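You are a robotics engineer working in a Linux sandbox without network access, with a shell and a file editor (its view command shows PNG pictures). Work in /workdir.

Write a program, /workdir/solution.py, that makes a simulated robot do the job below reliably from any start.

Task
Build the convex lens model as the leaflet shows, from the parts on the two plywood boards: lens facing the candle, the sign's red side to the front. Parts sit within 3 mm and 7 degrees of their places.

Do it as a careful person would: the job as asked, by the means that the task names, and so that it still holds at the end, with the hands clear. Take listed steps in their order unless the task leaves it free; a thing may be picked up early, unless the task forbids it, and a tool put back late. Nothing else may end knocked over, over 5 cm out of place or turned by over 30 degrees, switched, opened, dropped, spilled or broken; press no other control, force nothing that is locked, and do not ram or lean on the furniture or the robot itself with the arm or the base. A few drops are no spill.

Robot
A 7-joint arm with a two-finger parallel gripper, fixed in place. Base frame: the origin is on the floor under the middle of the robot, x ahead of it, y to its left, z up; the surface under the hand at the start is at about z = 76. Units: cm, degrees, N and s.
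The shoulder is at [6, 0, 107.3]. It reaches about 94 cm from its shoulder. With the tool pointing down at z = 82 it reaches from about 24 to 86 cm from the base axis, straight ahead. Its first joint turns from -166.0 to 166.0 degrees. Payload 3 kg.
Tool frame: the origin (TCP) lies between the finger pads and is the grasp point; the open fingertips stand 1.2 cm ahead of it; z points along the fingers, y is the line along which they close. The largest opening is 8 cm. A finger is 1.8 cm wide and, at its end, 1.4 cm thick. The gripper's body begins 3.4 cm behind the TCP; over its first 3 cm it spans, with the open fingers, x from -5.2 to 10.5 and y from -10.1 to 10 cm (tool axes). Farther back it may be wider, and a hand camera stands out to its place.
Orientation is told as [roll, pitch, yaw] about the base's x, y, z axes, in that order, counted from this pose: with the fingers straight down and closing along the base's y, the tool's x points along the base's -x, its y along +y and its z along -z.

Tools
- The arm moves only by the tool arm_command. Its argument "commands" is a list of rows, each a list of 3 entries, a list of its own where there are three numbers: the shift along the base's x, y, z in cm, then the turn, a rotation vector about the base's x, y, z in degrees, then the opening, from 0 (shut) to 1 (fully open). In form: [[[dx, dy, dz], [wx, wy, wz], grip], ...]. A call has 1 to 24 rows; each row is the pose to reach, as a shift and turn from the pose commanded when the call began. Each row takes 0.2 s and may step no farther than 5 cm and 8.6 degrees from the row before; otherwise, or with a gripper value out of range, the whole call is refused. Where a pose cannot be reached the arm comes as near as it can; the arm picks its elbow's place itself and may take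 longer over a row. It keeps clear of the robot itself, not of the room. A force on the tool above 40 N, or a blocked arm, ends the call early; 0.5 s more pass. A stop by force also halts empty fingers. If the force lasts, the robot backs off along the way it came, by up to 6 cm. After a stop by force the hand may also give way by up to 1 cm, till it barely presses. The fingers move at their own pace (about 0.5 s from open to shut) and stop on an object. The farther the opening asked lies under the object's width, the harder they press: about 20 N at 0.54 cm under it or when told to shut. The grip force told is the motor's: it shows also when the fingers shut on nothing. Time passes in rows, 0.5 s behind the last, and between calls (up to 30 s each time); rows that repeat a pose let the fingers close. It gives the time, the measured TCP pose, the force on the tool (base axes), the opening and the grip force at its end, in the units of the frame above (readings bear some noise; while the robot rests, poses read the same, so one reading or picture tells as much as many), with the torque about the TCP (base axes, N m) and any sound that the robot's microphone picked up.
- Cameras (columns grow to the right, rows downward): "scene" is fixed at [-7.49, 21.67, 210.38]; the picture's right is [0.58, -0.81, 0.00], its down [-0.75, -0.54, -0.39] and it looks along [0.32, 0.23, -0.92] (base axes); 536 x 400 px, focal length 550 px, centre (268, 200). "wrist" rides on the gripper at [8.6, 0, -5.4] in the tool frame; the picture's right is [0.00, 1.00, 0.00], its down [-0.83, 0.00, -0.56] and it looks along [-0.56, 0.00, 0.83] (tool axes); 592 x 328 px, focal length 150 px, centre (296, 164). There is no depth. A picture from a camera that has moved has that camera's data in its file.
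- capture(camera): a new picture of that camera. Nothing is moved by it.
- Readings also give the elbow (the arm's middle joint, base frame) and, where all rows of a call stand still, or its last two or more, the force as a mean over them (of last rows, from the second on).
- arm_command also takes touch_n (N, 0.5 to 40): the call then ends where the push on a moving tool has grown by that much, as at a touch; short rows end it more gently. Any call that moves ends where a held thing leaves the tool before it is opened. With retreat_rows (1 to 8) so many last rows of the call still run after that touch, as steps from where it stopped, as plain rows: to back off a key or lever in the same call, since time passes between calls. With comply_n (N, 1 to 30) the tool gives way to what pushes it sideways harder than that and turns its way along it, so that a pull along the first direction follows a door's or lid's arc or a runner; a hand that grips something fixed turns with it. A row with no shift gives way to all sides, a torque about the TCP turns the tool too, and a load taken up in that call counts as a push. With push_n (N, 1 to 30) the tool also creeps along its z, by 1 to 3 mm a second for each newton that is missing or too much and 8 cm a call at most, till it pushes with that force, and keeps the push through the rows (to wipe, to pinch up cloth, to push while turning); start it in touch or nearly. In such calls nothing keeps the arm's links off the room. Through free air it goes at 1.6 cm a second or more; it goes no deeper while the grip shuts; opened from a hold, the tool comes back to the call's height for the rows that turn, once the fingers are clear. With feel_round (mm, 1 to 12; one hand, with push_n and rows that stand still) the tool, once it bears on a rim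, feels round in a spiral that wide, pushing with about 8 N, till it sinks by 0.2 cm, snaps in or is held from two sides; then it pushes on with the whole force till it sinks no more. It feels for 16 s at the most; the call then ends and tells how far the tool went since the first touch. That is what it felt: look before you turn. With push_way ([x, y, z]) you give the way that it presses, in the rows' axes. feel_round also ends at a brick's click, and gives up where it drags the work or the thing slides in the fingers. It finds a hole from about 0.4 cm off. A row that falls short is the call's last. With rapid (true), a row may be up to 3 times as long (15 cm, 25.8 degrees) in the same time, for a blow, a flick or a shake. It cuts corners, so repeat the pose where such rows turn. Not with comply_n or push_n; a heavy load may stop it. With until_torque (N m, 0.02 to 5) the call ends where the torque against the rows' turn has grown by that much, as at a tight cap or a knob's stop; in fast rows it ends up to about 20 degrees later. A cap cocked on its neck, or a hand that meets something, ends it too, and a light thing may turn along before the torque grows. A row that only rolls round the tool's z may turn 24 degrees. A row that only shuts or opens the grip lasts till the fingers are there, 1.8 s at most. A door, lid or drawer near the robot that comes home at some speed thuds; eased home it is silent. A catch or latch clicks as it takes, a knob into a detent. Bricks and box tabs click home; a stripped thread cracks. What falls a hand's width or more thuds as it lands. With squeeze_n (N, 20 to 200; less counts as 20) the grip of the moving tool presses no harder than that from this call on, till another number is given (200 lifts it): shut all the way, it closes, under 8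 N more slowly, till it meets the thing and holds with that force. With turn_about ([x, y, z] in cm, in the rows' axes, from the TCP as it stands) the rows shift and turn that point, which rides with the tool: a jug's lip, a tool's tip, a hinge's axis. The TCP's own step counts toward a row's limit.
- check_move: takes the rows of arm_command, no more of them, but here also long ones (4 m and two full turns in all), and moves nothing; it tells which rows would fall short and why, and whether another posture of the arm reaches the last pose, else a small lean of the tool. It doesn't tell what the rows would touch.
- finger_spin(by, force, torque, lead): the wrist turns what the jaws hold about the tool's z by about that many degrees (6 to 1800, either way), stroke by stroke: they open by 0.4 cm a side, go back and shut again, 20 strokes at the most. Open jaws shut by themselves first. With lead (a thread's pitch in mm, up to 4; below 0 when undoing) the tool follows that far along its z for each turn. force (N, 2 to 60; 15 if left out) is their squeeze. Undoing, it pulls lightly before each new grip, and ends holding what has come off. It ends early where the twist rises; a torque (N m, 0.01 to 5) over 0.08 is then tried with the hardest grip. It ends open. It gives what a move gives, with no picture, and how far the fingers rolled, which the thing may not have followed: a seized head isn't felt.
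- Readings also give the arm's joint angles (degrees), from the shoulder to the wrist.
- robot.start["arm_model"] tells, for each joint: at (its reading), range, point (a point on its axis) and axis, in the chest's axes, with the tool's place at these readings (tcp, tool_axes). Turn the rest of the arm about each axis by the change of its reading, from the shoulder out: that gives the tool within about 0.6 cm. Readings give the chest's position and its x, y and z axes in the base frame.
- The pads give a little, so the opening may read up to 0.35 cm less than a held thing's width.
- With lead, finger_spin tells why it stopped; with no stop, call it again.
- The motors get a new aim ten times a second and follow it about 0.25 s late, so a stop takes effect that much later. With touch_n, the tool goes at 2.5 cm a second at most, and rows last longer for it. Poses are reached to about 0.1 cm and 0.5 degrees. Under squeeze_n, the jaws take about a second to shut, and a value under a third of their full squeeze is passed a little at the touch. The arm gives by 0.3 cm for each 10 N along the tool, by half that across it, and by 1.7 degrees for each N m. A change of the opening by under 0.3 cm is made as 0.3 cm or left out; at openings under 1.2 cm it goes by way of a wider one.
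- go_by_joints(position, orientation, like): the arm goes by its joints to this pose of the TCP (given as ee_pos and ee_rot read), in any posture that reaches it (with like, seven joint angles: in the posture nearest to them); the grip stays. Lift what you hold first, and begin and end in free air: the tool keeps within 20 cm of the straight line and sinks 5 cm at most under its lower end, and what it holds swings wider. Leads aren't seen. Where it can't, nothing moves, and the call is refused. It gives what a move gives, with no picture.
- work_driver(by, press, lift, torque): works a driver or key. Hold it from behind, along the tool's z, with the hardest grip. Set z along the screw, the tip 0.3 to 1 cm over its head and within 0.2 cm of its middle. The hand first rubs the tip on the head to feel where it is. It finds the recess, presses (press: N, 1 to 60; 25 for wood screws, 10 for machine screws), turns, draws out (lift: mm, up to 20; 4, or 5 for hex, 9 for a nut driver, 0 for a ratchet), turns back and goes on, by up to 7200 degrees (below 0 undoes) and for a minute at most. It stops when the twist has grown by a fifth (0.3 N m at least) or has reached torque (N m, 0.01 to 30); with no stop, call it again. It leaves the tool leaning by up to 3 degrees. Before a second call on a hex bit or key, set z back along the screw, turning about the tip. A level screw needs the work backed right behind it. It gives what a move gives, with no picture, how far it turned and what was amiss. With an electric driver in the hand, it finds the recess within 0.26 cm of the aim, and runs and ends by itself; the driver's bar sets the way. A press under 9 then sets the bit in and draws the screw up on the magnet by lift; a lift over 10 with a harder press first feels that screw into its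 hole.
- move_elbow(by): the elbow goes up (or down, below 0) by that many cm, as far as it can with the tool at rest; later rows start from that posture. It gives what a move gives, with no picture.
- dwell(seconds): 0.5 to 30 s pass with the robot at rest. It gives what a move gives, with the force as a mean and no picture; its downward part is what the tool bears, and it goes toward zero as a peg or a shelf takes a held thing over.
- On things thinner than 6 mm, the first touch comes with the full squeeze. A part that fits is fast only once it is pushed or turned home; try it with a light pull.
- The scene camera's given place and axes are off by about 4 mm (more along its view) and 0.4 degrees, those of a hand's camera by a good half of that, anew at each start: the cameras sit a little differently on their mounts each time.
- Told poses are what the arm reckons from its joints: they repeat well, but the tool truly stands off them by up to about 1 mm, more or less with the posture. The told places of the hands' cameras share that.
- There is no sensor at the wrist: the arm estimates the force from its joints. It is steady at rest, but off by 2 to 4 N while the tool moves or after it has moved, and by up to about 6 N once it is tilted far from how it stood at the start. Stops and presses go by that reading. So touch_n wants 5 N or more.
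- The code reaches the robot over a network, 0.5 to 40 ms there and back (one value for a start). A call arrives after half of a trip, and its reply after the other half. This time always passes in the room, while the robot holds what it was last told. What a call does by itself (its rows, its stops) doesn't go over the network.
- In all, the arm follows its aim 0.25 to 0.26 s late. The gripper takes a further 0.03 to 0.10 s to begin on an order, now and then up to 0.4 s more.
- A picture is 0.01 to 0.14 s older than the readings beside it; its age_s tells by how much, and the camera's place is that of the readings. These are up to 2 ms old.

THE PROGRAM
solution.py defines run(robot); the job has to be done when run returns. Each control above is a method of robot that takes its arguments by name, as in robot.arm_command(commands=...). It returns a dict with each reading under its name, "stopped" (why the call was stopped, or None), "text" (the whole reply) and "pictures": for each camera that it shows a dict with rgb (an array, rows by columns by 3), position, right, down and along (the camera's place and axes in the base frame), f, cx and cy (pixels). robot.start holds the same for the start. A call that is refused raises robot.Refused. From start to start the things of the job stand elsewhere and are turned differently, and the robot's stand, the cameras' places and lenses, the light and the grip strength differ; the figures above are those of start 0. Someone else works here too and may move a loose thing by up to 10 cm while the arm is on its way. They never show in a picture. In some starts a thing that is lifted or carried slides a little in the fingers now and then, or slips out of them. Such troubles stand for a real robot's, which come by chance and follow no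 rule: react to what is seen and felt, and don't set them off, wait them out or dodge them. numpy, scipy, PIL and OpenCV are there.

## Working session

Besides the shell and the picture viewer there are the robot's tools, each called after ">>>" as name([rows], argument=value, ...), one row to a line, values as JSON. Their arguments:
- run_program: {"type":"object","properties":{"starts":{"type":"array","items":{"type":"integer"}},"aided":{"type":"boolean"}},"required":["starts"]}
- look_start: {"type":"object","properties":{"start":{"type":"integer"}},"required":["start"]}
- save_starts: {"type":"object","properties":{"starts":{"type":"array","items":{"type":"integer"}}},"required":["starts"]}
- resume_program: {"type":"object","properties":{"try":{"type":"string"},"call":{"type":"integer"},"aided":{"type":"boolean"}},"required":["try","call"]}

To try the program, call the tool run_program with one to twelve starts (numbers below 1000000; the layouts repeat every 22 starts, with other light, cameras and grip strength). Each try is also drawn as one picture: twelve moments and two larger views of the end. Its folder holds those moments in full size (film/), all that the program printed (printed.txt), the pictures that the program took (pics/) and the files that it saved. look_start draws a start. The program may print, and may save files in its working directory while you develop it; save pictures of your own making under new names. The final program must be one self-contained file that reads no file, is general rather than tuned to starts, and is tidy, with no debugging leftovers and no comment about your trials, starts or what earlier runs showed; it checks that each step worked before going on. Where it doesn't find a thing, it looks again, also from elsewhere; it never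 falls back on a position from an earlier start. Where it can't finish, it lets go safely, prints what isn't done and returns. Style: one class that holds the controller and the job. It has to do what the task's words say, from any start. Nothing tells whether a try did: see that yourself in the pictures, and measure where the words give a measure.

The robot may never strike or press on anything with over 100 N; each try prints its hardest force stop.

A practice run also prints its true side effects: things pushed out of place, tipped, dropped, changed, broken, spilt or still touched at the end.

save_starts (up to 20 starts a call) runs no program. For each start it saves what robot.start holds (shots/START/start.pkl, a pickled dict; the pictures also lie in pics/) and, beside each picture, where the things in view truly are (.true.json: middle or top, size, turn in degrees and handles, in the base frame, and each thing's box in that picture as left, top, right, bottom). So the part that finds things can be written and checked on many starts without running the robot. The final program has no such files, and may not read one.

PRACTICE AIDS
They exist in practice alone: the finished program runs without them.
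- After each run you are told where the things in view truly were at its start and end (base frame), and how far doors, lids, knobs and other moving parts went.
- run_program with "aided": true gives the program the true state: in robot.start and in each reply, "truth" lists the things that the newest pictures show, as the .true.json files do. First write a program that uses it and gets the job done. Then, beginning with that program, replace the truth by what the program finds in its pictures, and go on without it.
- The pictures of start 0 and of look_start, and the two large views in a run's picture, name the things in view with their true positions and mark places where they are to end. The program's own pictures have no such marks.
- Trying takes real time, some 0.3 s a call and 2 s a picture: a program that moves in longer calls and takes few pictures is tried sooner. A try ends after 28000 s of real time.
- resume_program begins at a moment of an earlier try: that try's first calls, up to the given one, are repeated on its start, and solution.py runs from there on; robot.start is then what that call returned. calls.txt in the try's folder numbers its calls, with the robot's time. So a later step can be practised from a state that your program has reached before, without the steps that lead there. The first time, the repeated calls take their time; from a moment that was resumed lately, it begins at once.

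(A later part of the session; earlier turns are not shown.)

View /workdir/v/m0.png

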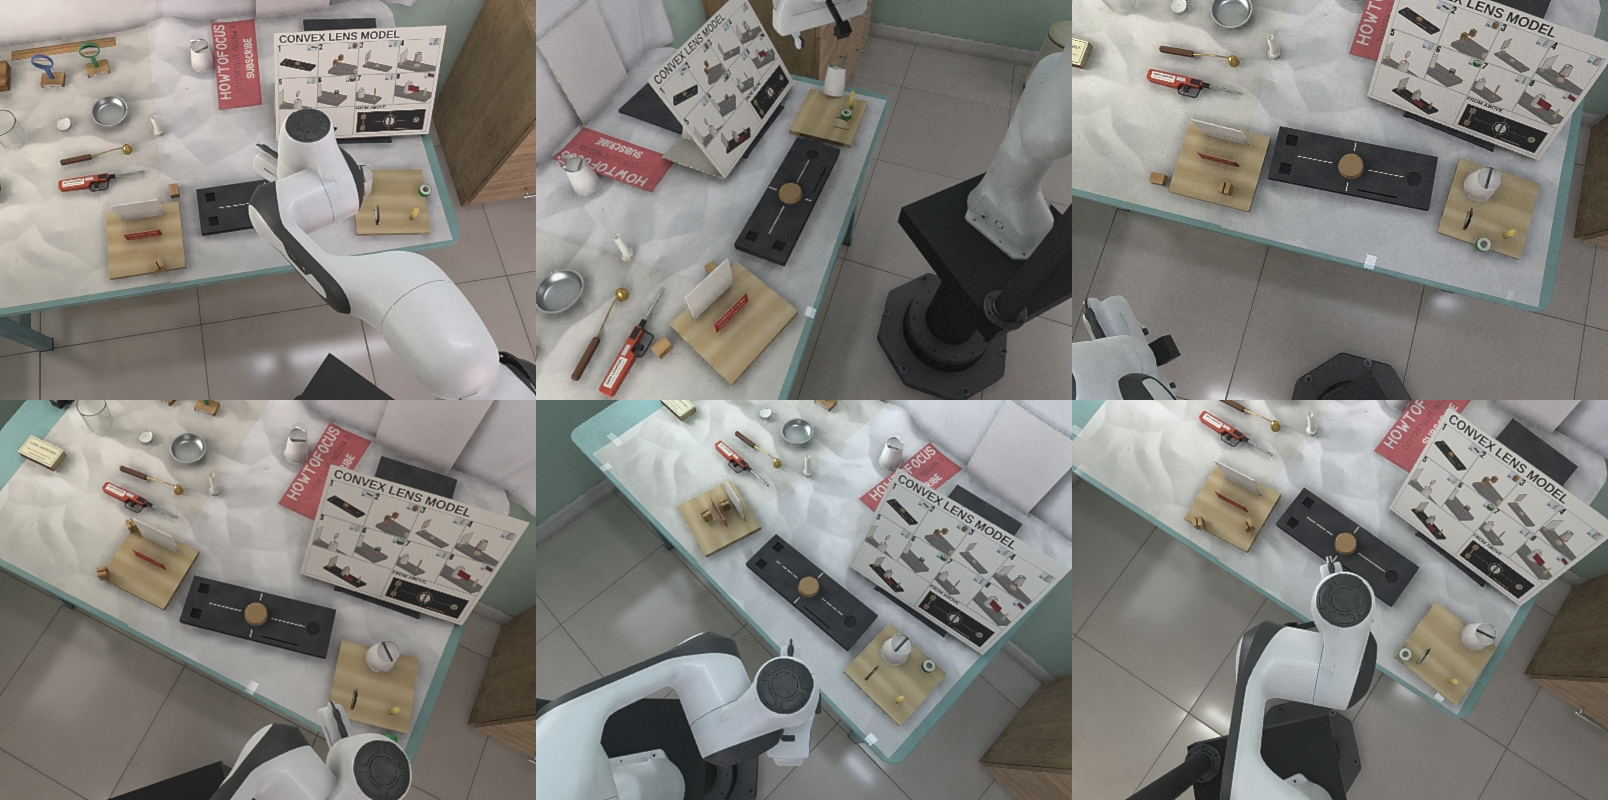

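View /workdir/v/m6.png

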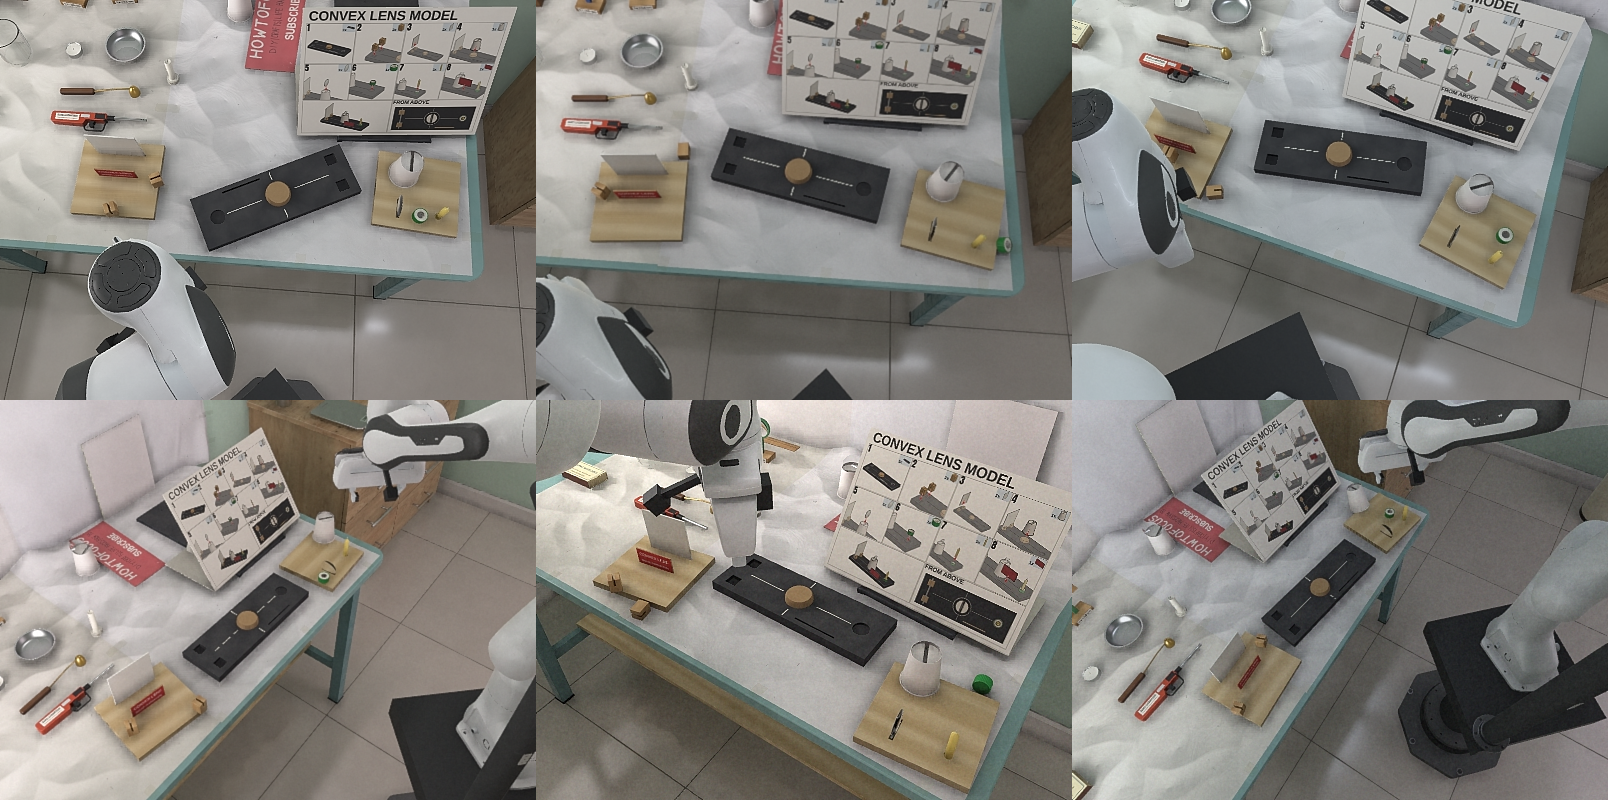

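View /workdir/v/m12.png

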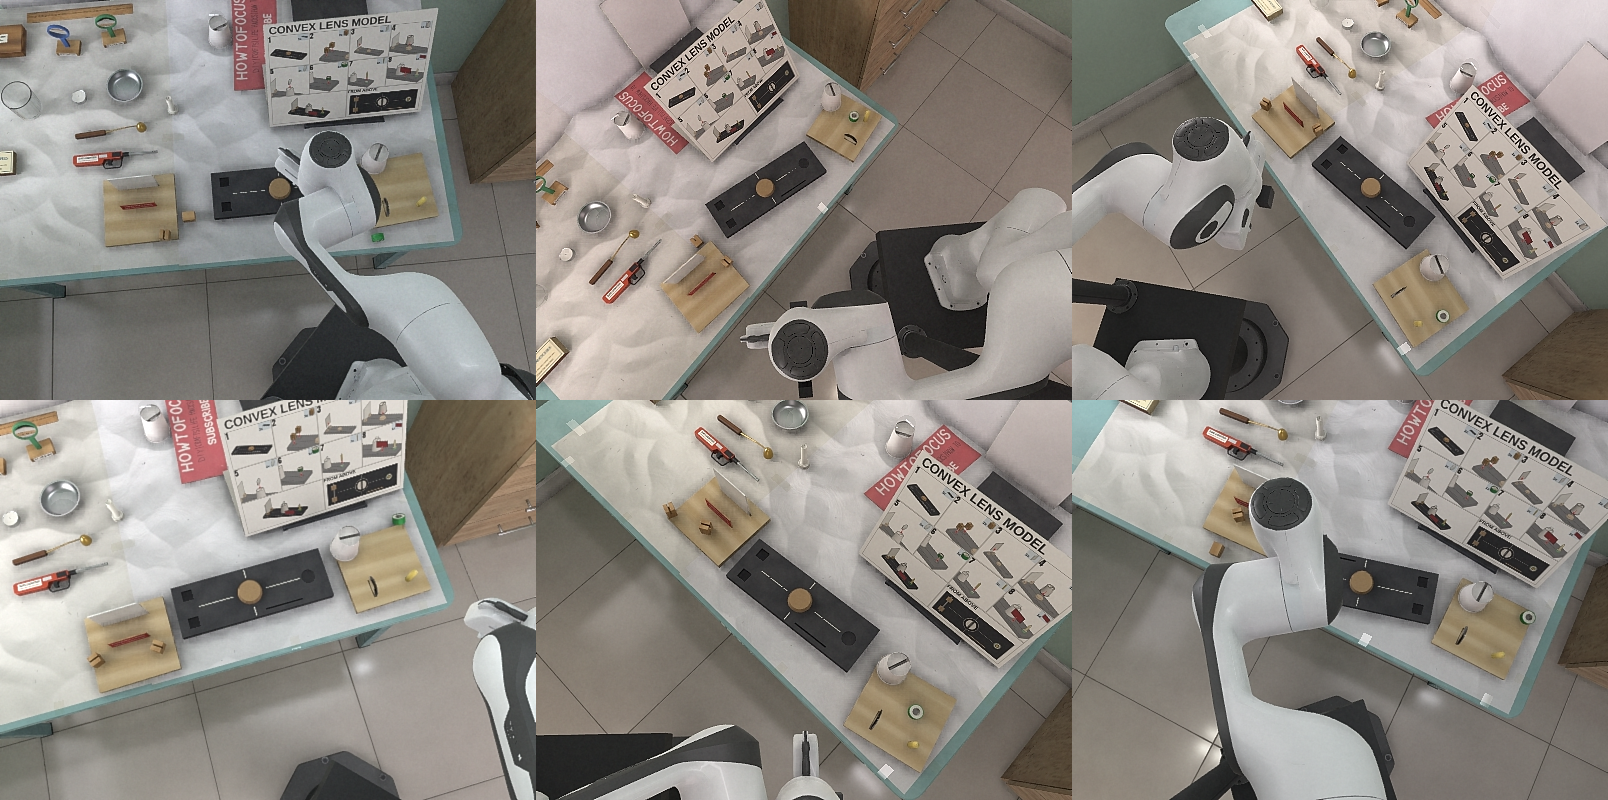

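>>> save_starts(starts=[20,21,22,23,44,45])

```text
shots/20: start.pkl, pics/000_scene.true.json, pics/000_wrist.true.json
shots/21: start.pkl, pics/000_scene.true.json, pics/000_wrist.true.json
shots/22: start.pkl, pics/000_scene.true.json, pics/000_wrist.true.json
shots/23: start.pkl, pics/000_scene.true.json, pics/000_wrist.true.json
shots/44: start.pkl, pics/000_scene.true.json, pics/000_wrist.true.json
shots/45: start.pkl, pics/000_scene.true.json, pics/000_wrist.true.json
```

```bash
cd /workdir; cat > /workdir/tr.py <<'E'
import json,pickle,sys
for s in sys.argv[1:]:
    d=pickle.load(open(f'shots/{s}/start.pkl','rb'))
    sc=d['pictures']['scene']; w=d['pictures']['wrist']
    print('==',s,d['ee_pos'],d['ee_rot'],'cam',sc['position'],sc['f'],w['f'], w['position'],w['along'],d['joint angles'])
    seen={}
    for c in ('scene','wrist'):
        for t in json.load(open(f'shots/{s}/pics/000_{c}.true.json'))['things']:
            seen[(t['name'],tuple(t['centre']))]=t
    for k in sorted(seen):
        t=seen[k]; print('   ',t['name'],t['centre'],t['yaw'],t['tilt'])
E
python3 tr.py 20 21 22 23 44 45
cat > solution.py <<'E'
import numpy as np, pickle
from scipy.spatial.transform import Rotation as Rot
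R0=np.diag([-1.,1,-1])
def toolR(rpy): return Rot.from_euler('xyz',rpy,degrees=True).as_matrix()@R0
def run(robot):
    st=robot.start
    print([k for k in st], [a for a in dir(robot) if not a.startswith('_')])
    print(st.get('truth'))
    pos=np.array(st['ee_pos']); R=toolR(st['ee_rot'])
    def move(p,Rn,g=1.0):
        nonlocal pos,R
        d=np.array(p)-pos; w=Rot.from_matrix(Rn@R.T).as_rotvec(degrees=True)
        n=int(max(np.linalg.norm(d)/4,np.linalg.norm(w)/8,1))+1
        k=0
        while k<n:
            m=min(24,n-k)
            rows=[[(d*(i+1)/n).tolist(),(w*(i+1)/n).tolist(),g] for i in range(m)]
            r=robot.arm_command(commands=rows); k+=m
        pos=np.array(p,float);R=Rn
        print(r['text'],list(r['pictures']),list(r))
        return r
    def Rz(a): return Rot.from_euler('z',a,degrees=True).as_matrix()
    def Ry(a): return Rot.from_euler('y',a,degrees=True).as_matrix()
    # leaflet
    n=np.array([np.cos(np.radians(40)),np.sin(np.radians(40)),0]); t=np.array([-n[1],n[0],0])
    c=np.array([62.3,49.1,0])
    move([40,30,110],Rz(40)@R0)
    for (a,b,z,pitch) in [(-20,0,104,-20),(-12,10,103,-20),(-12,0,103,-20),(-12,-10,103,-20),(-17,-10,95,-20),(-17,0,95,-20),(-17,10,95,-20),(-21,10,90,-20),(-21,-10,90,-20)]:
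        move(c+a*n+b*t+[0,0,z],Rz(40)@Ry(pitch)@R0)
        r=robot.capture(camera='wrist')
    print(r)
E
```

```text
== 20 [41.05, 15.2, 109.77] [0.0, 0.0, 0.0] cam [ 27.02 -60.3  141.86] 479.7 150.4 [ 32.53  15.18 115.28] [ 5.623e-01 -1.000e-04 -8.269e-01] [22.9, -30.6, 0.5, 144.8, 0.3, 65.8, 23.2]
    green bottle cap [49.2, -16.1, 78.5] 48.0 0
    lens model base [58.4, 16.1, 77.8] -88.0 0
    red title sign [57.9, 46.4, 78.9] -92.0 0
    round glass lens [52.5, -11.0, 78.9] -176.0 90
    slit paper cup [63.7, -19.3, 81.4] -151.0 0
    slotted block [53.6, 47.2, 79.2] -116.0 0
    slotted block [61.1, 58.6, 77.2] 177.0 90
    white screen board [63.2, 46.2, 82.1] -92.0 2
    yellow candle [52.6, -20.0, 80.0] 94.0 0
== 21 [31.17, 37.6, 109.58] [0.0, 0.0, 0.1] cam [ 15.26  30.95 184.7 ] 465.3 150.4 [ 22.68  37.64 115.08] [ 5.621e-01  1.000e-04 -8.271e-01] [67.6, -17.8, -10.6, 133.8, -3.6, 63.8, 59.1]
    green bottle cap [62.4, 24.3, 77.7] -95.0 45
    lens model base [35.2, 53.1, 77.8] -36.0 0
    lens model leaflet [63.4, 57.1, 90.8] -46.0 0
    lens parts board [50.6, 22.3, 76.8] -49.0 0
    red title sign [2.6, 70.5, 78.9] -44.0 0
    round glass lens [44.7, 22.4, 78.9] -139.0 90
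    slit paper cup [51.6, 31.4, 81.4] 18.0 0
    slotted block [3.5, 64.2, 79.2] 140.0 0
    slotted block [8.7, 58.9, 77.2] 24.0 90
    white screen board [6.3, 74.3, 82.1] -44.0 2
    yellow candle [50.2, 15.2, 80.0] 131.0 0
== 22 [47.59, 9.27, 104.87] [0.0, 0.0, 0.0] cam [ 13.78  20.15 178.63] 434.3 150.4 [ 39.06   9.21 110.39] [ 5.617e-01 -7.000e-04 -8.273e-01] [12.3, -19.5, 0.2, 142.9, 0.1, 56.6, 12.4]
    green bottle cap [64.7, 24.0, 78.5] 9.0 0
    lens model base [38.5, 55.5, 77.8] -45.0 0
    lens parts board [57.3, 30.0, 76.8] -53.0 0
    red title sign [12.0, 75.5, 78.9] -45.0 0
    round glass lens [51.4, 30.6, 78.9] -143.0 90
    slit paper cup [56.0, 38.9, 81.4] -136.0 0
    slotted block [8.1, 67.2, 79.2] 156.0 0
    slotted block [26.5, 77.8, 77.2] -127.0 90
    white screen board [15.8, 79.3, 82.1] -45.0 2
    yellow candle [56.4, 23.0, 80.0] 127.0 0
== 23 [36.27, 32.22, 102.76] [0.0, 0.0, 0.0] cam [ -4.03  11.81 220.38] 549.5 150.4 [ 27.79  32.22 108.26] [ 5.632e-01  8.000e-04 -8.263e-01] [46.1, -15.0, 0.7, 142.0, 0.2, 53.0, 46.6]
    green bottle cap [48.4, 19.9, 78.5] -105.0 0
    lens model base [29.6, 45.8, 77.8] -48.0 0
    lens model leaflet [62.3, 49.1, 90.8] -50.0 0
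    lens parts board [51.3, 23.7, 76.8] -45.0 0
    red title sign [6.3, 69.9, 78.9] -66.0 0
    round glass lens [45.4, 23.4, 78.9] -135.0 90
    slit paper cup [60.9, 16.9, 80.8] -163.0 22
    slotted block [6.4, 84.6, 77.2] 97.0 90
    slotted block [18.2, 70.1, 77.2] -58.0 90
    white screen board [11.2, 72.0, 82.1] -66.0 2
    yellow candle [51.3, 16.6, 80.0] 135.0 0
== 44 [22.64, 42.42, 106.38] [0.0, 0.0, 0.1] cam [  7.66  52.27 181.36] 323.5 150.4 [ 14.13  42.43 111.88] [ 0.5639  0.0009 -0.8259] [67.9, -15.2, 0.7, 136.5, 0.2, 58.7, 68.3]
    green bottle cap [64.7, 24.1, 78.5] 9.0 0
    lens model base [38.5, 55.5, 77.8] -45.0 0
    red title sign [12.0, 75.5, 78.9] -45.0 0
    round glass lens [51.4, 30.6, 78.9] -143.0 90
    slit paper cup [56.0, 38.9, 81.4] -136.0 0
    slotted block [8.1, 67.2, 79.2] 156.0 0
    slotted block [26.4, 77.8, 77.2] -127.0 90
    white screen board [15.7, 79.3, 82.1] -45.0 2
    yellow candle [56.3, 23.0, 80.0] 127.0 0
== 45 [31.34, 46.39, 109.45] [0.0, 0.0, 0.0] cam [ 61.94 -99.38 188.81] 549.5 150.4 [ 22.82  46.39 114.94] [ 0.5608 -0.0009 -0.8279] [59.4, -4.2, 2.0, 120.0, 0.2, 64.2, 61.2]
    green bottle cap [48.4, 19.9, 78.5] -105.0 0
    lens model base [29.6, 45.8, 77.8] -48.0 0
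    lens model leaflet [62.3, 49.1, 90.8] -50.0 0
    lens parts board [51.3, 23.7, 76.8] -45.0 0
    red title sign [6.3, 69.9, 78.9] -66.0 0
    round glass lens [45.4, 23.4, 78.9] -135.0 90
    slit paper cup [60.9, 16.9, 80.8] -163.0 22
    slotted block [6.4, 84.6, 77.2] 97.0 90
    slotted block [18.2, 70.1, 77.2] -58.0 90
    white screen board [11.2, 72.0, 82.1] -66.0 2
    yellow candle [51.3, 16.6, 80.0] 135.0 0
```

>>> run_program(starts=[1], aided=true)

```text
start 1: the program ran to its end; ended at 12 s after 19 calls; force stops 0; side effects: none; picture: runs/004_start1/film.png
truly, at the start (base frame, cm): lens model base middle [29.6, 45.8, 77.8], turned -48.0 degrees; slotted block middle [6.4, 84.6, 77.2], turned 97.0 degrees; slotted block middle [18.2, 70.1, 77.2], turned -58.0 degrees; white screen board middle [11.2, 72.0, 82.1], turned -66.0 degrees; red title sign middle [6.3, 69.9, 78.9], turned -66.0 degrees; slit paper cup middle [60.9, 16.9, 80.8], turned -163.0 degrees; round glass lens middle [45.4, 23.4, 78.9], turned -135.0 degrees; green bottle cap middle [48.4, 19.9, 78.5], turned -105.0 degrees; yellow candle middle [51.3, 16.6, 80.0], turned 135.0 degrees; lens model leaflet middle [62.3, 49.1, 90.8], turned -50.0 degrees; lens parts board middle [51.3, 23.7, 76.8], turned -45.0 degrees
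truly, at the end (base frame, cm): lens model base middle [29.6, 45.8, 77.8], turned -48.0 degrees; slotted block middle [6.4, 84.6, 77.2], turned 97.0 degrees; slotted block middle [18.2, 70.1, 77.2], turned -58.0 degrees; white screen board middle [11.2, 72.0, 82.1], turned -66.0 degrees; red title sign middle [6.3, 69.9, 78.9], turned -66.0 degrees; slit paper cup middle [60.9, 16.9, 80.8], turned -163.0 degrees; round glass lens middle [45.4, 23.4, 78.9], turned -135.0 degrees; green bottle cap middle [48.4, 19.9, 78.5], turned -105.0 degrees; yellow candle middle [51.3, 16.6, 80.0], turned 135.0 degrees; lens parts board middle [51.3, 23.7, 76.8], turned -45.0 degrees; lens model leaflet middle [62.3, 49.1, 90.8], turned -50.0 degrees; base board middle [70.9, 55.9, 76.8], turned -51.0 degrees
2, 72.0, 82.1], 'size': [11.0, 0.3, 11.5], 'yaw': -66.0, 'tilt': 2, 'foot_top_z': [76.4, 87.9]}, {'name': 'red title sign', 'centre': [6.3, 69.9, 78.9], 'size': [9.0, 0.3, 5.0], 'yaw': -66.0, 'tilt': 0, 'foot_top_z': [76.4, 81.4]}, {'name': 'slit paper cup', 'centre': [60.9, 16.9, 80.8], 'size': [7.0, 6.8, 7.6], 'yaw': -163.0, 'tilt': 22, 'foot_top_z': [75.5, 86.2]}, {'name': 'round glass lens', 'centre': [45.4, 23.4, 78.9], 'size': [5.0, 5.0, 0.8], 'yaw': -135.0, 'tilt': 90, 'foot_top_z': [76.3, 81.5]}, {'name': 'green bottle cap', 'centre': [48.4, 19.9, 78.5], 'size': [3.2, 3.2, 1.8], 'yaw': -105.0, 'tilt': 0, 'foot_top_z': [77.6, 79.4]}, {'name': 'yellow candle', 'centre': [51.3, 16.6, 80.0], 'size': [1.3, 1.3, 7.2], 'yaw': 135.0, 'tilt': 0, 'foot_top_z': [76.4, 83.6]}, {'name': 'lens parts board', 'centre': [51.3, 23.7, 76.8], 'size': [19.0, 18.0, 1.6], 'yaw': -45.0, 'tilt': 0, 'foot_top_z': [76.0, 77.6]}, {'name': 'lens model leaflet', 'centre': [62.3, 49.1, 90.8], 'size':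 [42.0, 19.3, 26.5], 'yaw': -50.0, 'tilt': 0, 'foot_top_z': [77.5, 104.0]}, {'name': 'base board', 'centre': [70.9, 55.9, 76.8], 'size': [22.2, 43.3, 1.5], 'yaw': -51.0, 'tilt': 0, 'foot_top_z': [76.0, 77.5]}], 'pictures': {'wrist': {'position': array([45.  , 21.55, 92.24]), 'right': array([-0.6447,  0.7644,  0.0055]), 'down': array([0.4501, 0.3738, 0.8109]), 'along': array([ 0.6178,  0.5253, -0.5851]), 'f': 150.4, 'cx': 296.0, 'cy': 164.0, 'age_s': 0.036, 'rgb': array([[[122, 116, 110],
        [119, 114, 110],
        [119, 113, 107],
        ...,
        [ 61,  61,  63],
        [ 57,  55,  56],
        [ 58,  57,  59]],

       [[118, 114, 108],
        [119, 113, 110],
        [119, 113, 107],
        ...,
        [ 58,  60,  60],
        [ 56,  57,  57],
        [ 56,  58,  58]],

       [[117, 109, 105],
        [121, 115, 111],
        [120, 115, 109],
        ...,
        [ 60,  63,  63],
        [ 57,  58,  60],
        [ 59,  59,  58]],

       ...,

       [[133, 129, 128],
        [135, 131, 132],
        [137, 134, 134],
        ...,
        [141, 136, 135],
        [141, 136, 134],
        [146, 141, 139]],

       [[138, 136, 135],
        [136, 133, 134],
        [135, 132, 131],
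        ...,
        [141, 137, 136],
        [140, 135, 135],
        [142, 138, 135]],

       [[139, 134, 135],
        [136, 131, 132],
        [133, 129, 130],
        ...,
        [140, 133, 134],
        [143, 137, 137],
        [141, 139, 135]]], shape=(328, 592, 3), dtype=uint8)}}}
```

```bash
cd /workdir; ls runs/004_start1 runs/004_start1/*; head -c 2500 runs/004_start1/printed.txt; cat runs/004_start1/calls.txt | cut -c1-200
```

```text
runs/004_start1/calls.txt
runs/004_start1/film.png
runs/004_start1/printed.txt
runs/004_start1/solution.py

runs/004_start1:
calls.txt
film
film.png
pics
printed.txt
solution.py

runs/004_start1/film:
00_0s.png
01_0s.png
02_5s.png
03_5s.png
04_5s.png
05_5s.png
06_11s.png
07_11s.png
08_11s.png
09_11s.png
10_12s.png
11_12s.png

runs/004_start1/pics:
000_scene.json
000_scene.png
000_wrist.json
000_wrist.png
003_wrist.json
003_wrist.png
005_wrist.json
005_wrist.png
008_wrist.json
008_wrist.png
010_wrist.json
010_wrist.png
012_wrist.json
012_wrist.png
014_wrist.json
014_wrist.png
016_wrist.json
016_wrist.png
019_wrist.json
019_wrist.png
021_wrist.json
021_wrist.png
['stopped', 'text', 'clock', 'ee_pos', 'ee_rot', 'force', 'wrist_torque', 'width', 'grasp_force', 'joint angles', 'elbow', 'chest position', 'chest axes', 'truth', 'pictures', 'arm_model'] ['Refused', 'start']
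[{'name': 'lens model base', 'centre': [29.6, 45.8, 77.8], 'size': [37.0, 12.5, 3.7], 'yaw': -48.0, 'tilt': 0, 'foot_top_z': [76.0, 79.7]}, {'name': 'slotted block', 'centre': [6.4, 84.6, 77.2], 'size': [2.4, 2.4, 3.2], 'yaw': 97.0, 'tilt': 90, 'foot_top_z': [76.0, 78.4]}, {'name': 'slotted block', 'centre': [18.2, 70.1, 77.2], 'size': [2.4, 2.4, 3.2], 'yaw': -58.0, 'tilt': 90, 'foot_top_z': [76.0, 78.4]}, {'name': 'white screen board', 'centre': [11.2, 72.0, 82.1], 'size': [11.0, 0.3, 11.5], 'yaw': -66.0, 'tilt': 2, 'foot_top_z': [76.4, 87.9]}, {'name': 'red title sign', 'centre': [6.3, 69.9, 78.9], 'size': [9.0, 0.3, 5.0], 'yaw': -66.0, 'tilt': 0, 'foot_top_z': [76.4, 81.4]}, {'name': 'slit paper cup', 'centre': [60.9, 16.9, 80.8], 'size': [7.0, 6.8, 7.6], 'yaw': -163.0, 'tilt': 22, 'foot_top_z': [75.5, 86.2]}, {'name': 'round glass lens', 'centre': [45.4, 23.4, 78.9], 'size': [5.0, 5.0, 0.8], 'yaw': -135.0, 'tilt': 90, 'foot_top_z': [76.3, 81.5]}, {'name': 'green bottle cap', 'centre': [48.4, 19.9, 78.5], 'size': [3.2, 3.2, 1.8], 'yaw': -105.0, 'tilt': 0, 'foot_top_z': [77.6, 79.4]}, {'name': 'yellow candle', 'centre': [51.3, 16.6, 80.0], 'size': [1.3, 1.3, 7.2], 'yaw': 135.0, 'tilt': 0, 'foot_top_z': [76.4, 83.6]}, {'name': 'lens model leaflet', 'centre': [62.3, 49.1, 90.8], 'size': [42.0, 19.3, 26.5], 'yaw': -50.0, 'tilt': 0, 'foot_top_z': [77.5, 104.0]}, {'name': 'lens parts board', 'centre': [51.3, 23.7, 76.8], 'size': [19.0, 18.0, 1.6], 'yaw': -45.0, 'tilt': 0, 'foot_top_z': [76.0, 77.6]}]
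clock: 1.7
ee_pos: [39.95, 30.01, 109.97]
ee_rot: [0.1, -0.2, 40.1]
force: [2.1, 0.6, -0.6]
wrist_torque: [0.14, 0.22, -0.03]
width: 7.99
grasp_force: 0.0
joint angles: [43.9, -17.7, -2.3, 133.4, -0.6, 64.0, 1.9]
elbow: [5.01, -1.4, 139.91]
joints allow a turn about the tool's z of: [120.0, -220.0]
chest position: [0.01, 0.01, 107.29]
chest axes: [[1.0, 0.0, 0.0], [0.0, 1.0, -0.0001], [0.0, 0.0001, 1.0]] [] ['stopped', 'text', 'clock', 'ee_pos', 'ee_rot', 'force', 'wrist_torque', 'width', 'grasp_force', 'joint angles', 'elbow', "joints allow a turn about the tool's z of", 'chest position', 'chest axes', 'truth', 'pictures']
clock: 2.8
ee_pos: [46.93, 36.2, 104.0]
ee_rot: [0.0, -19.5, 40.1]
force: [2.2, 0.3, 0.1]
wrist_torque: [0.04, 0.22, 0.03]
width: 7.99
1 1.7 s arm_command
2 2.8 s arm_command
3 2.9 s capture
4 4.2 s arm_command
5 4.2 s capture
6 5.3 s arm_command
7 5.3 s capture
8 6.5 s arm_command
9 6.5 s capture
10 7.6 s arm_command
11 7.6 s capture
12 8.7 s arm_command
13 8.7 s capture
14 9.9 s arm_command
15 9.9 s capture
16 10.8 s arm_command
17 10.8 s capture
18 12.3 s arm_command
19 12.3 s capture
```

```bash
cd /workdir; cat > up.py <<'E'
import sys,cv2,numpy as np
# up.py out scale cols files[:x0,y0,x1,y1]
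out=sys.argv[1]; s=float(sys.argv[2]); cols=int(sys.argv[3]); ims=[]
for f in sys.argv[4:]:
    p=f.split(':'); im=cv2.imread(p[0])
    if len(p)>1:
        a=[int(x) for x in p[1].split(',')]; im=im[a[1]:a[3],a[0]:a[2]]
    ims.append(cv2.resize(im,None,fx=s,fy=s,interpolation=cv2.INTER_CUBIC if s>1 else cv2.INTER_AREA))
h=max(i.shape[0] for i in ims); w=max(i.shape[1] for i in ims)
rows=(len(ims)+cols-1)//cols
W=np.zeros((h*rows,w*cols,3),np.uint8)
for k,i in enumerate(ims): W[h*(k//cols):h*(k//cols)+i.shape[0],w*(k%cols):w*(k%cols)+i.shape[1]]=i
cv2.imwrite(out,W)
E
P=runs/004_start1/pics; python3 up.py v/a.png 1 3 $P/0{03,05,08,10,12,14,16,19,21}_wrist.png
```

```text
(no output)
```

View /workdir/v/a.png

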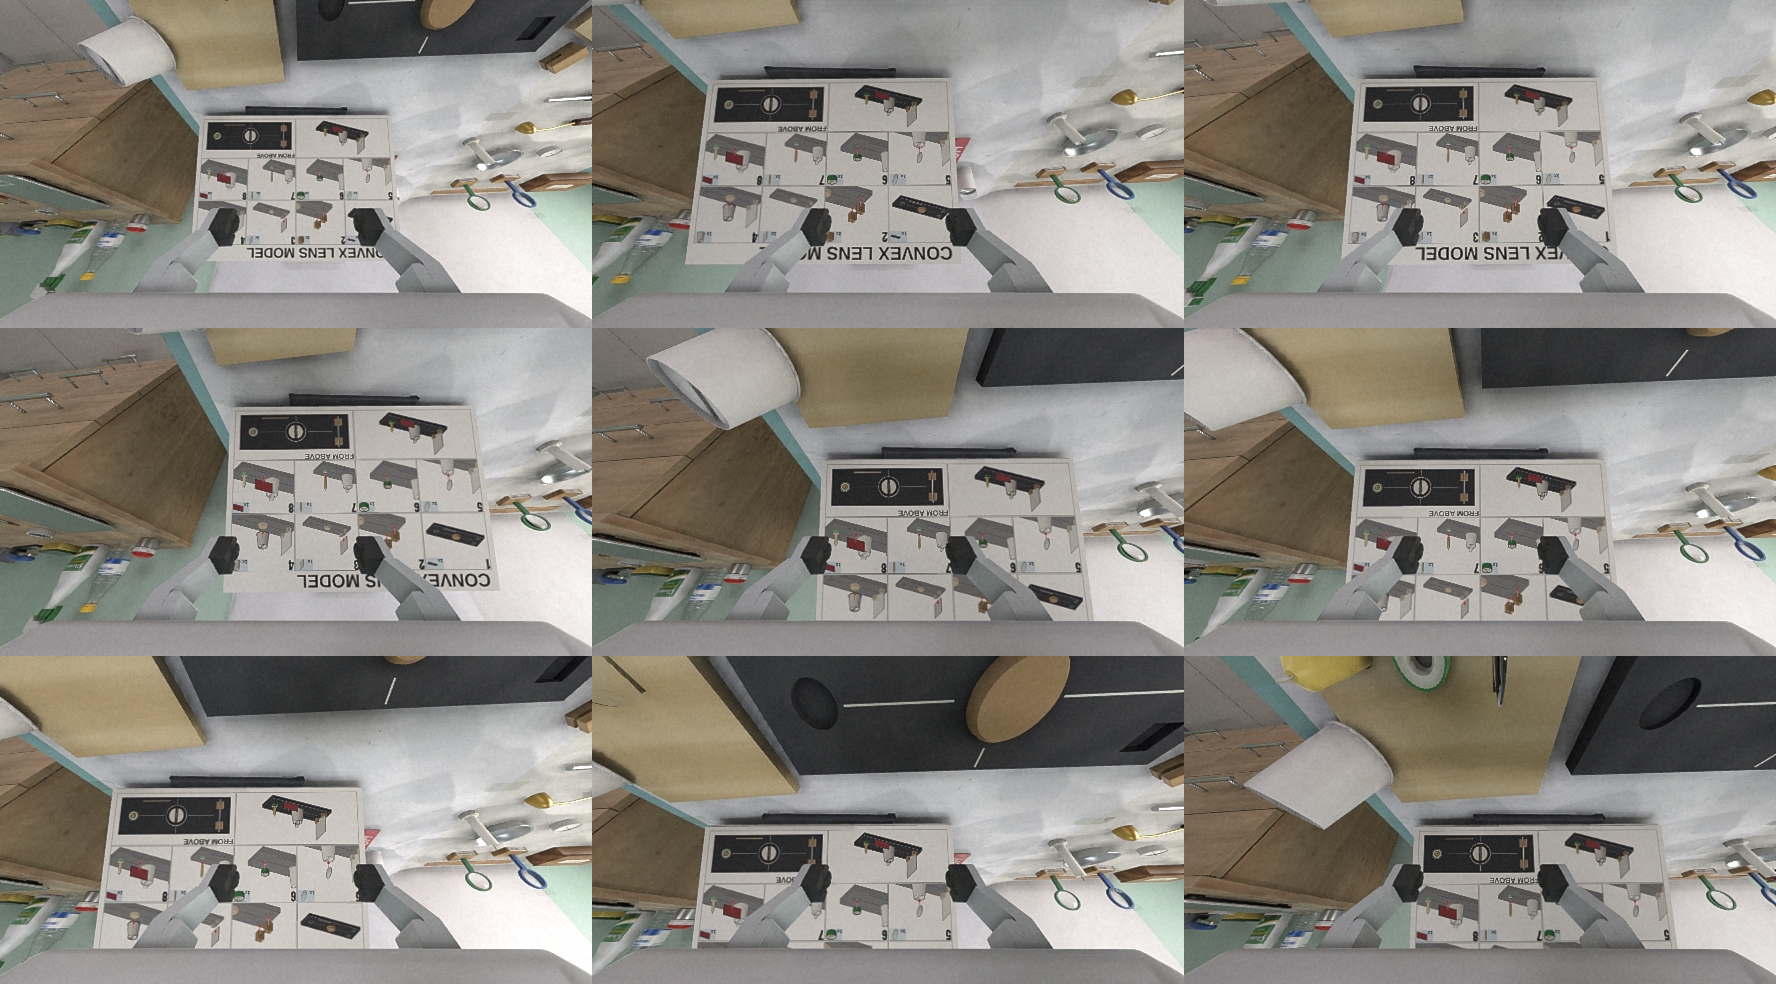

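```bash
cd /workdir; cat > cam.py <<'E'
import json,numpy as np,cv2
def load(p):
    c=json.load(open(p[:-4]+'.json')); c={k:(np.array(v) if isinstance(v,list) else v) for k,v in c.items()}
    c['rgb']=cv2.imread(p)[:,:,::-1].copy(); return c
def ray(c,u,v):
    d=c['along']+c['right']*(u-c['cx'])/c['f']+c['down']*(v-c['cy'])/c['f']; return d/np.linalg.norm(d)
def tri(obs):
    A=np.zeros((3,3));b=np.zeros(3)
    for c,u,v in obs:
        d=ray(c,u,v);M=np.eye(3)-np.outer(d,d);A+=M;b+=M@c['position']
    return np.linalg.solve(A,b)
def proj(c,P):
    d=np.asarray(P)-c['position'];z=d@c['along']
    return np.stack([c['cx']+c['f']*(d@c['right'])/z,c['cy']+c['f']*(d@c['down'])/z],-1)
E
python3 - <<'E'
from cam import *
P='runs/004_start1/pics/'
a=load(P+'005_wrist.png');b=load(P+'008_wrist.png');c=load(P+'010_wrist.png')
print(tri([(a,115,78),(b,180,78),(c,232,78)]))
print(tri([(a,356,80),(b,420,80),(c,472,80)]))
print(tri([(a,94,265),(b,157,264),(c,222,262)]))
print(tri([(a,370,264),(b,436,264),(c,500,262)]))
print(a['position'],b['position'],c['position'])
E
```

```text
[67.914822   27.23512928 78.29061016]
[41.73128963 58.4270467  79.04929329]
[ 80.9310917   36.60851495 104.05455798]
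[ 52.71557786  68.8019805  104.19275257]
[ 38.99  42.66 105.29] [ 45.44  35.01 105.19] [ 51.88  27.34 105.25]
```

```bash
cd /workdir; cat > solution.py <<'E'
import numpy as np, pickle
from scipy.spatial.transform import Rotation as Rot
R0=np.diag([-1.,1,-1])
def toolR(rpy): return Rot.from_euler('xyz',rpy,degrees=True).as_matrix()@R0
def run(robot):
    st=robot.start
    pos=np.array(st['ee_pos']); R=toolR(st['ee_rot'])
    def move(p,Rn,g=1.0):
        nonlocal pos,R
        d=np.array(p)-pos; w=Rot.from_matrix(Rn@R.T).as_rotvec(degrees=True)
        n=int(max(np.linalg.norm(d)/4,np.linalg.norm(w)/8,1))+1
        k=0
        while k<n:
            m=min(24,n-k)
            rows=[[(d*(i+1)/n).tolist(),(w*(i+1)/n).tolist(),g] for i in range(m)]
            r=robot.arm_command(commands=rows); k+=m
        pos=np.array(p,float);R=Rn
        print(p,r['ee_pos'],r['stopped'])
        return r
    def Rz(a): return Rot.from_euler('z',a,degrees=True).as_matrix()
    def Ry(a): return Rot.from_euler('y',a,degrees=True).as_matrix()
    n=np.array([np.cos(np.radians(40)),np.sin(np.radians(40)),0]); t=np.array([-n[1],n[0],0])
    b=np.array([54.8,42.8,78.7]); tp=np.array([66.8,52.7,104.1])
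    up=(tp-b)/np.linalg.norm(tp-b); nn=np.cross(up,t); nn*=np.sign(nn[2])
    print(up,nn)
    move([40,30,110],Rz(40)@R0)
    for (s,l) in [(24,15),(24,5),(24,-5),(24,-15),(16,-15),(16,-5),(16,5),(16,15),(8,10),(8,-10)]:
        move(b+s*up+l*t+nn*3.5,Rz(40)@Ry(-45)@R0)
        r=robot.capture(camera='wrist')
    move(pos+nn*8,R)
E
```

```text
(no output)
```

>>> run_program(starts=[1])

```text
start 1: the program ran to its end; ended at 17 s after 22 calls; force stops 0; side effects: none; picture: runs/005_start1/film.png
truly, at the start (base frame, cm): lens model base middle [29.6, 45.8, 77.8], turned -48.0 degrees; slotted block middle [6.4, 84.6, 77.2], turned 97.0 degrees; slotted block middle [18.2, 70.1, 77.2], turned -58.0 degrees; white screen board middle [11.2, 72.0, 82.1], turned -66.0 degrees; red title sign middle [6.3, 69.9, 78.9], turned -66.0 degrees; slit paper cup middle [60.9, 16.9, 80.8], turned -163.0 degrees; round glass lens middle [45.4, 23.4, 78.9], turned -135.0 degrees; green bottle cap middle [48.4, 19.9, 78.5], turned -105.0 degrees; yellow candle middle [51.3, 16.6, 80.0], turned 135.0 degrees; lens model leaflet middle [62.3, 49.1, 90.8], turned -50.0 degrees; lens parts board middle [51.3, 23.7, 76.8], turned -45.0 degrees
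truly, at the end (base frame, cm): lens model base middle [29.6, 45.8, 77.8], turned -48.0 degrees; slotted block middle [6.4, 84.6, 77.2], turned 97.0 degrees; slotted block middle [18.2, 70.1, 77.2], turned -58.0 degrees; white screen board middle [11.2, 72.0, 82.1], turned -66.0 degrees; red title sign middle [6.3, 69.9, 78.9], turned -66.0 degrees; slit paper cup middle [60.9, 16.9, 80.8], turned -163.0 degrees; round glass lens middle [45.4, 23.4, 78.9], turned -135.0 degrees; green bottle cap middle [48.4, 19.9, 78.5], turned -105.0 degrees; yellow candle middle [51.3, 16.6, 80.0], turned 135.0 degrees; lens parts board middle [51.3, 23.7, 76.8], turned -45.0 degrees; lens model leaflet middle [62.3, 49.1, 90.8], turned -50.0 degrees; base board middle [70.9, 55.9, 76.8], turned -51.0 degrees
[0.40288196 0.33237762 0.85276682] [-0.65325728 -0.54814794  0.5222737 ]
[40, 30, 110] [39.95, 29.98, 109.96] None
[ 52.54095243  60.34921167 100.99436157] [52.58, 60.28, 101.0] None
[ 58.96882853  52.68876724 100.99436157] [58.94, 52.75, 101.04] None
[ 65.39670463  45.02832281 100.99436157] [65.36, 45.04, 101.02] None
[ 71.82458072  37.36787838 100.99436157] [71.86, 37.4, 101.05] None
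[68.60152503 34.70885743 94.17222703] [68.65, 34.76, 94.13] None
[62.17364894 42.36930186 94.17222703] [62.17, 42.39, 94.18] None
[55.74577284 50.0297463  94.17222703] [55.78, 50.04, 94.2] None
[49.31789674 57.69019073 94.17222703] [49.36, 57.63, 94.2] None
[49.3087791  51.20094757 87.3500925 ] [49.32, 51.21, 87.35] None
[62.1645313  35.88005871 87.3500925 ] [62.14, 35.93, 87.41] None
[56.93847304 31.49487515 91.52828211] [56.88, 31.55, 91.53] None
```

```bash
cd /workdir; ls runs runs/005_start1/pics; python3 - <<'E'
import cv2,glob,numpy as np
fs=sorted(glob.glob('runs/005_start1/pics/*wrist.png'))[1:]
ims=[cv2.resize(cv2.imread(f)[::-1,::-1][60:328,130:462],None,fx=1.5,fy=1.5,interpolation=cv2.INTER_CUBIC) for f in fs]
W=np.vstack([np.hstack(ims[0:4]),np.hstack(ims[4:8][::-1])])
cv2.imwrite('v/a.png',W)
ims=[cv2.resize(cv2.imread(f)[::-1,::-1][100:328,130:462],None,fx=2.6,fy=2.6,interpolation=cv2.INTER_CUBIC) for f in fs]
cv2.imwrite('v/b.png',np.hstack(ims[8:10]))
E
```

```text
runs:
002_start1
004_start1
005_start1

runs/005_start1/pics:
000_scene.json
000_scene.png
000_wrist.json
000_wrist.png
003_wrist.json
003_wrist.png
006_wrist.json
006_wrist.png
008_wrist.json
008_wrist.png
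010_wrist.json
010_wrist.png
012_wrist.json
012_wrist.png
015_wrist.json
015_wrist.png
017_wrist.json
017_wrist.png
019_wrist.json
019_wrist.png
021_wrist.json
021_wrist.png
024_wrist.json
024_wrist.png
```

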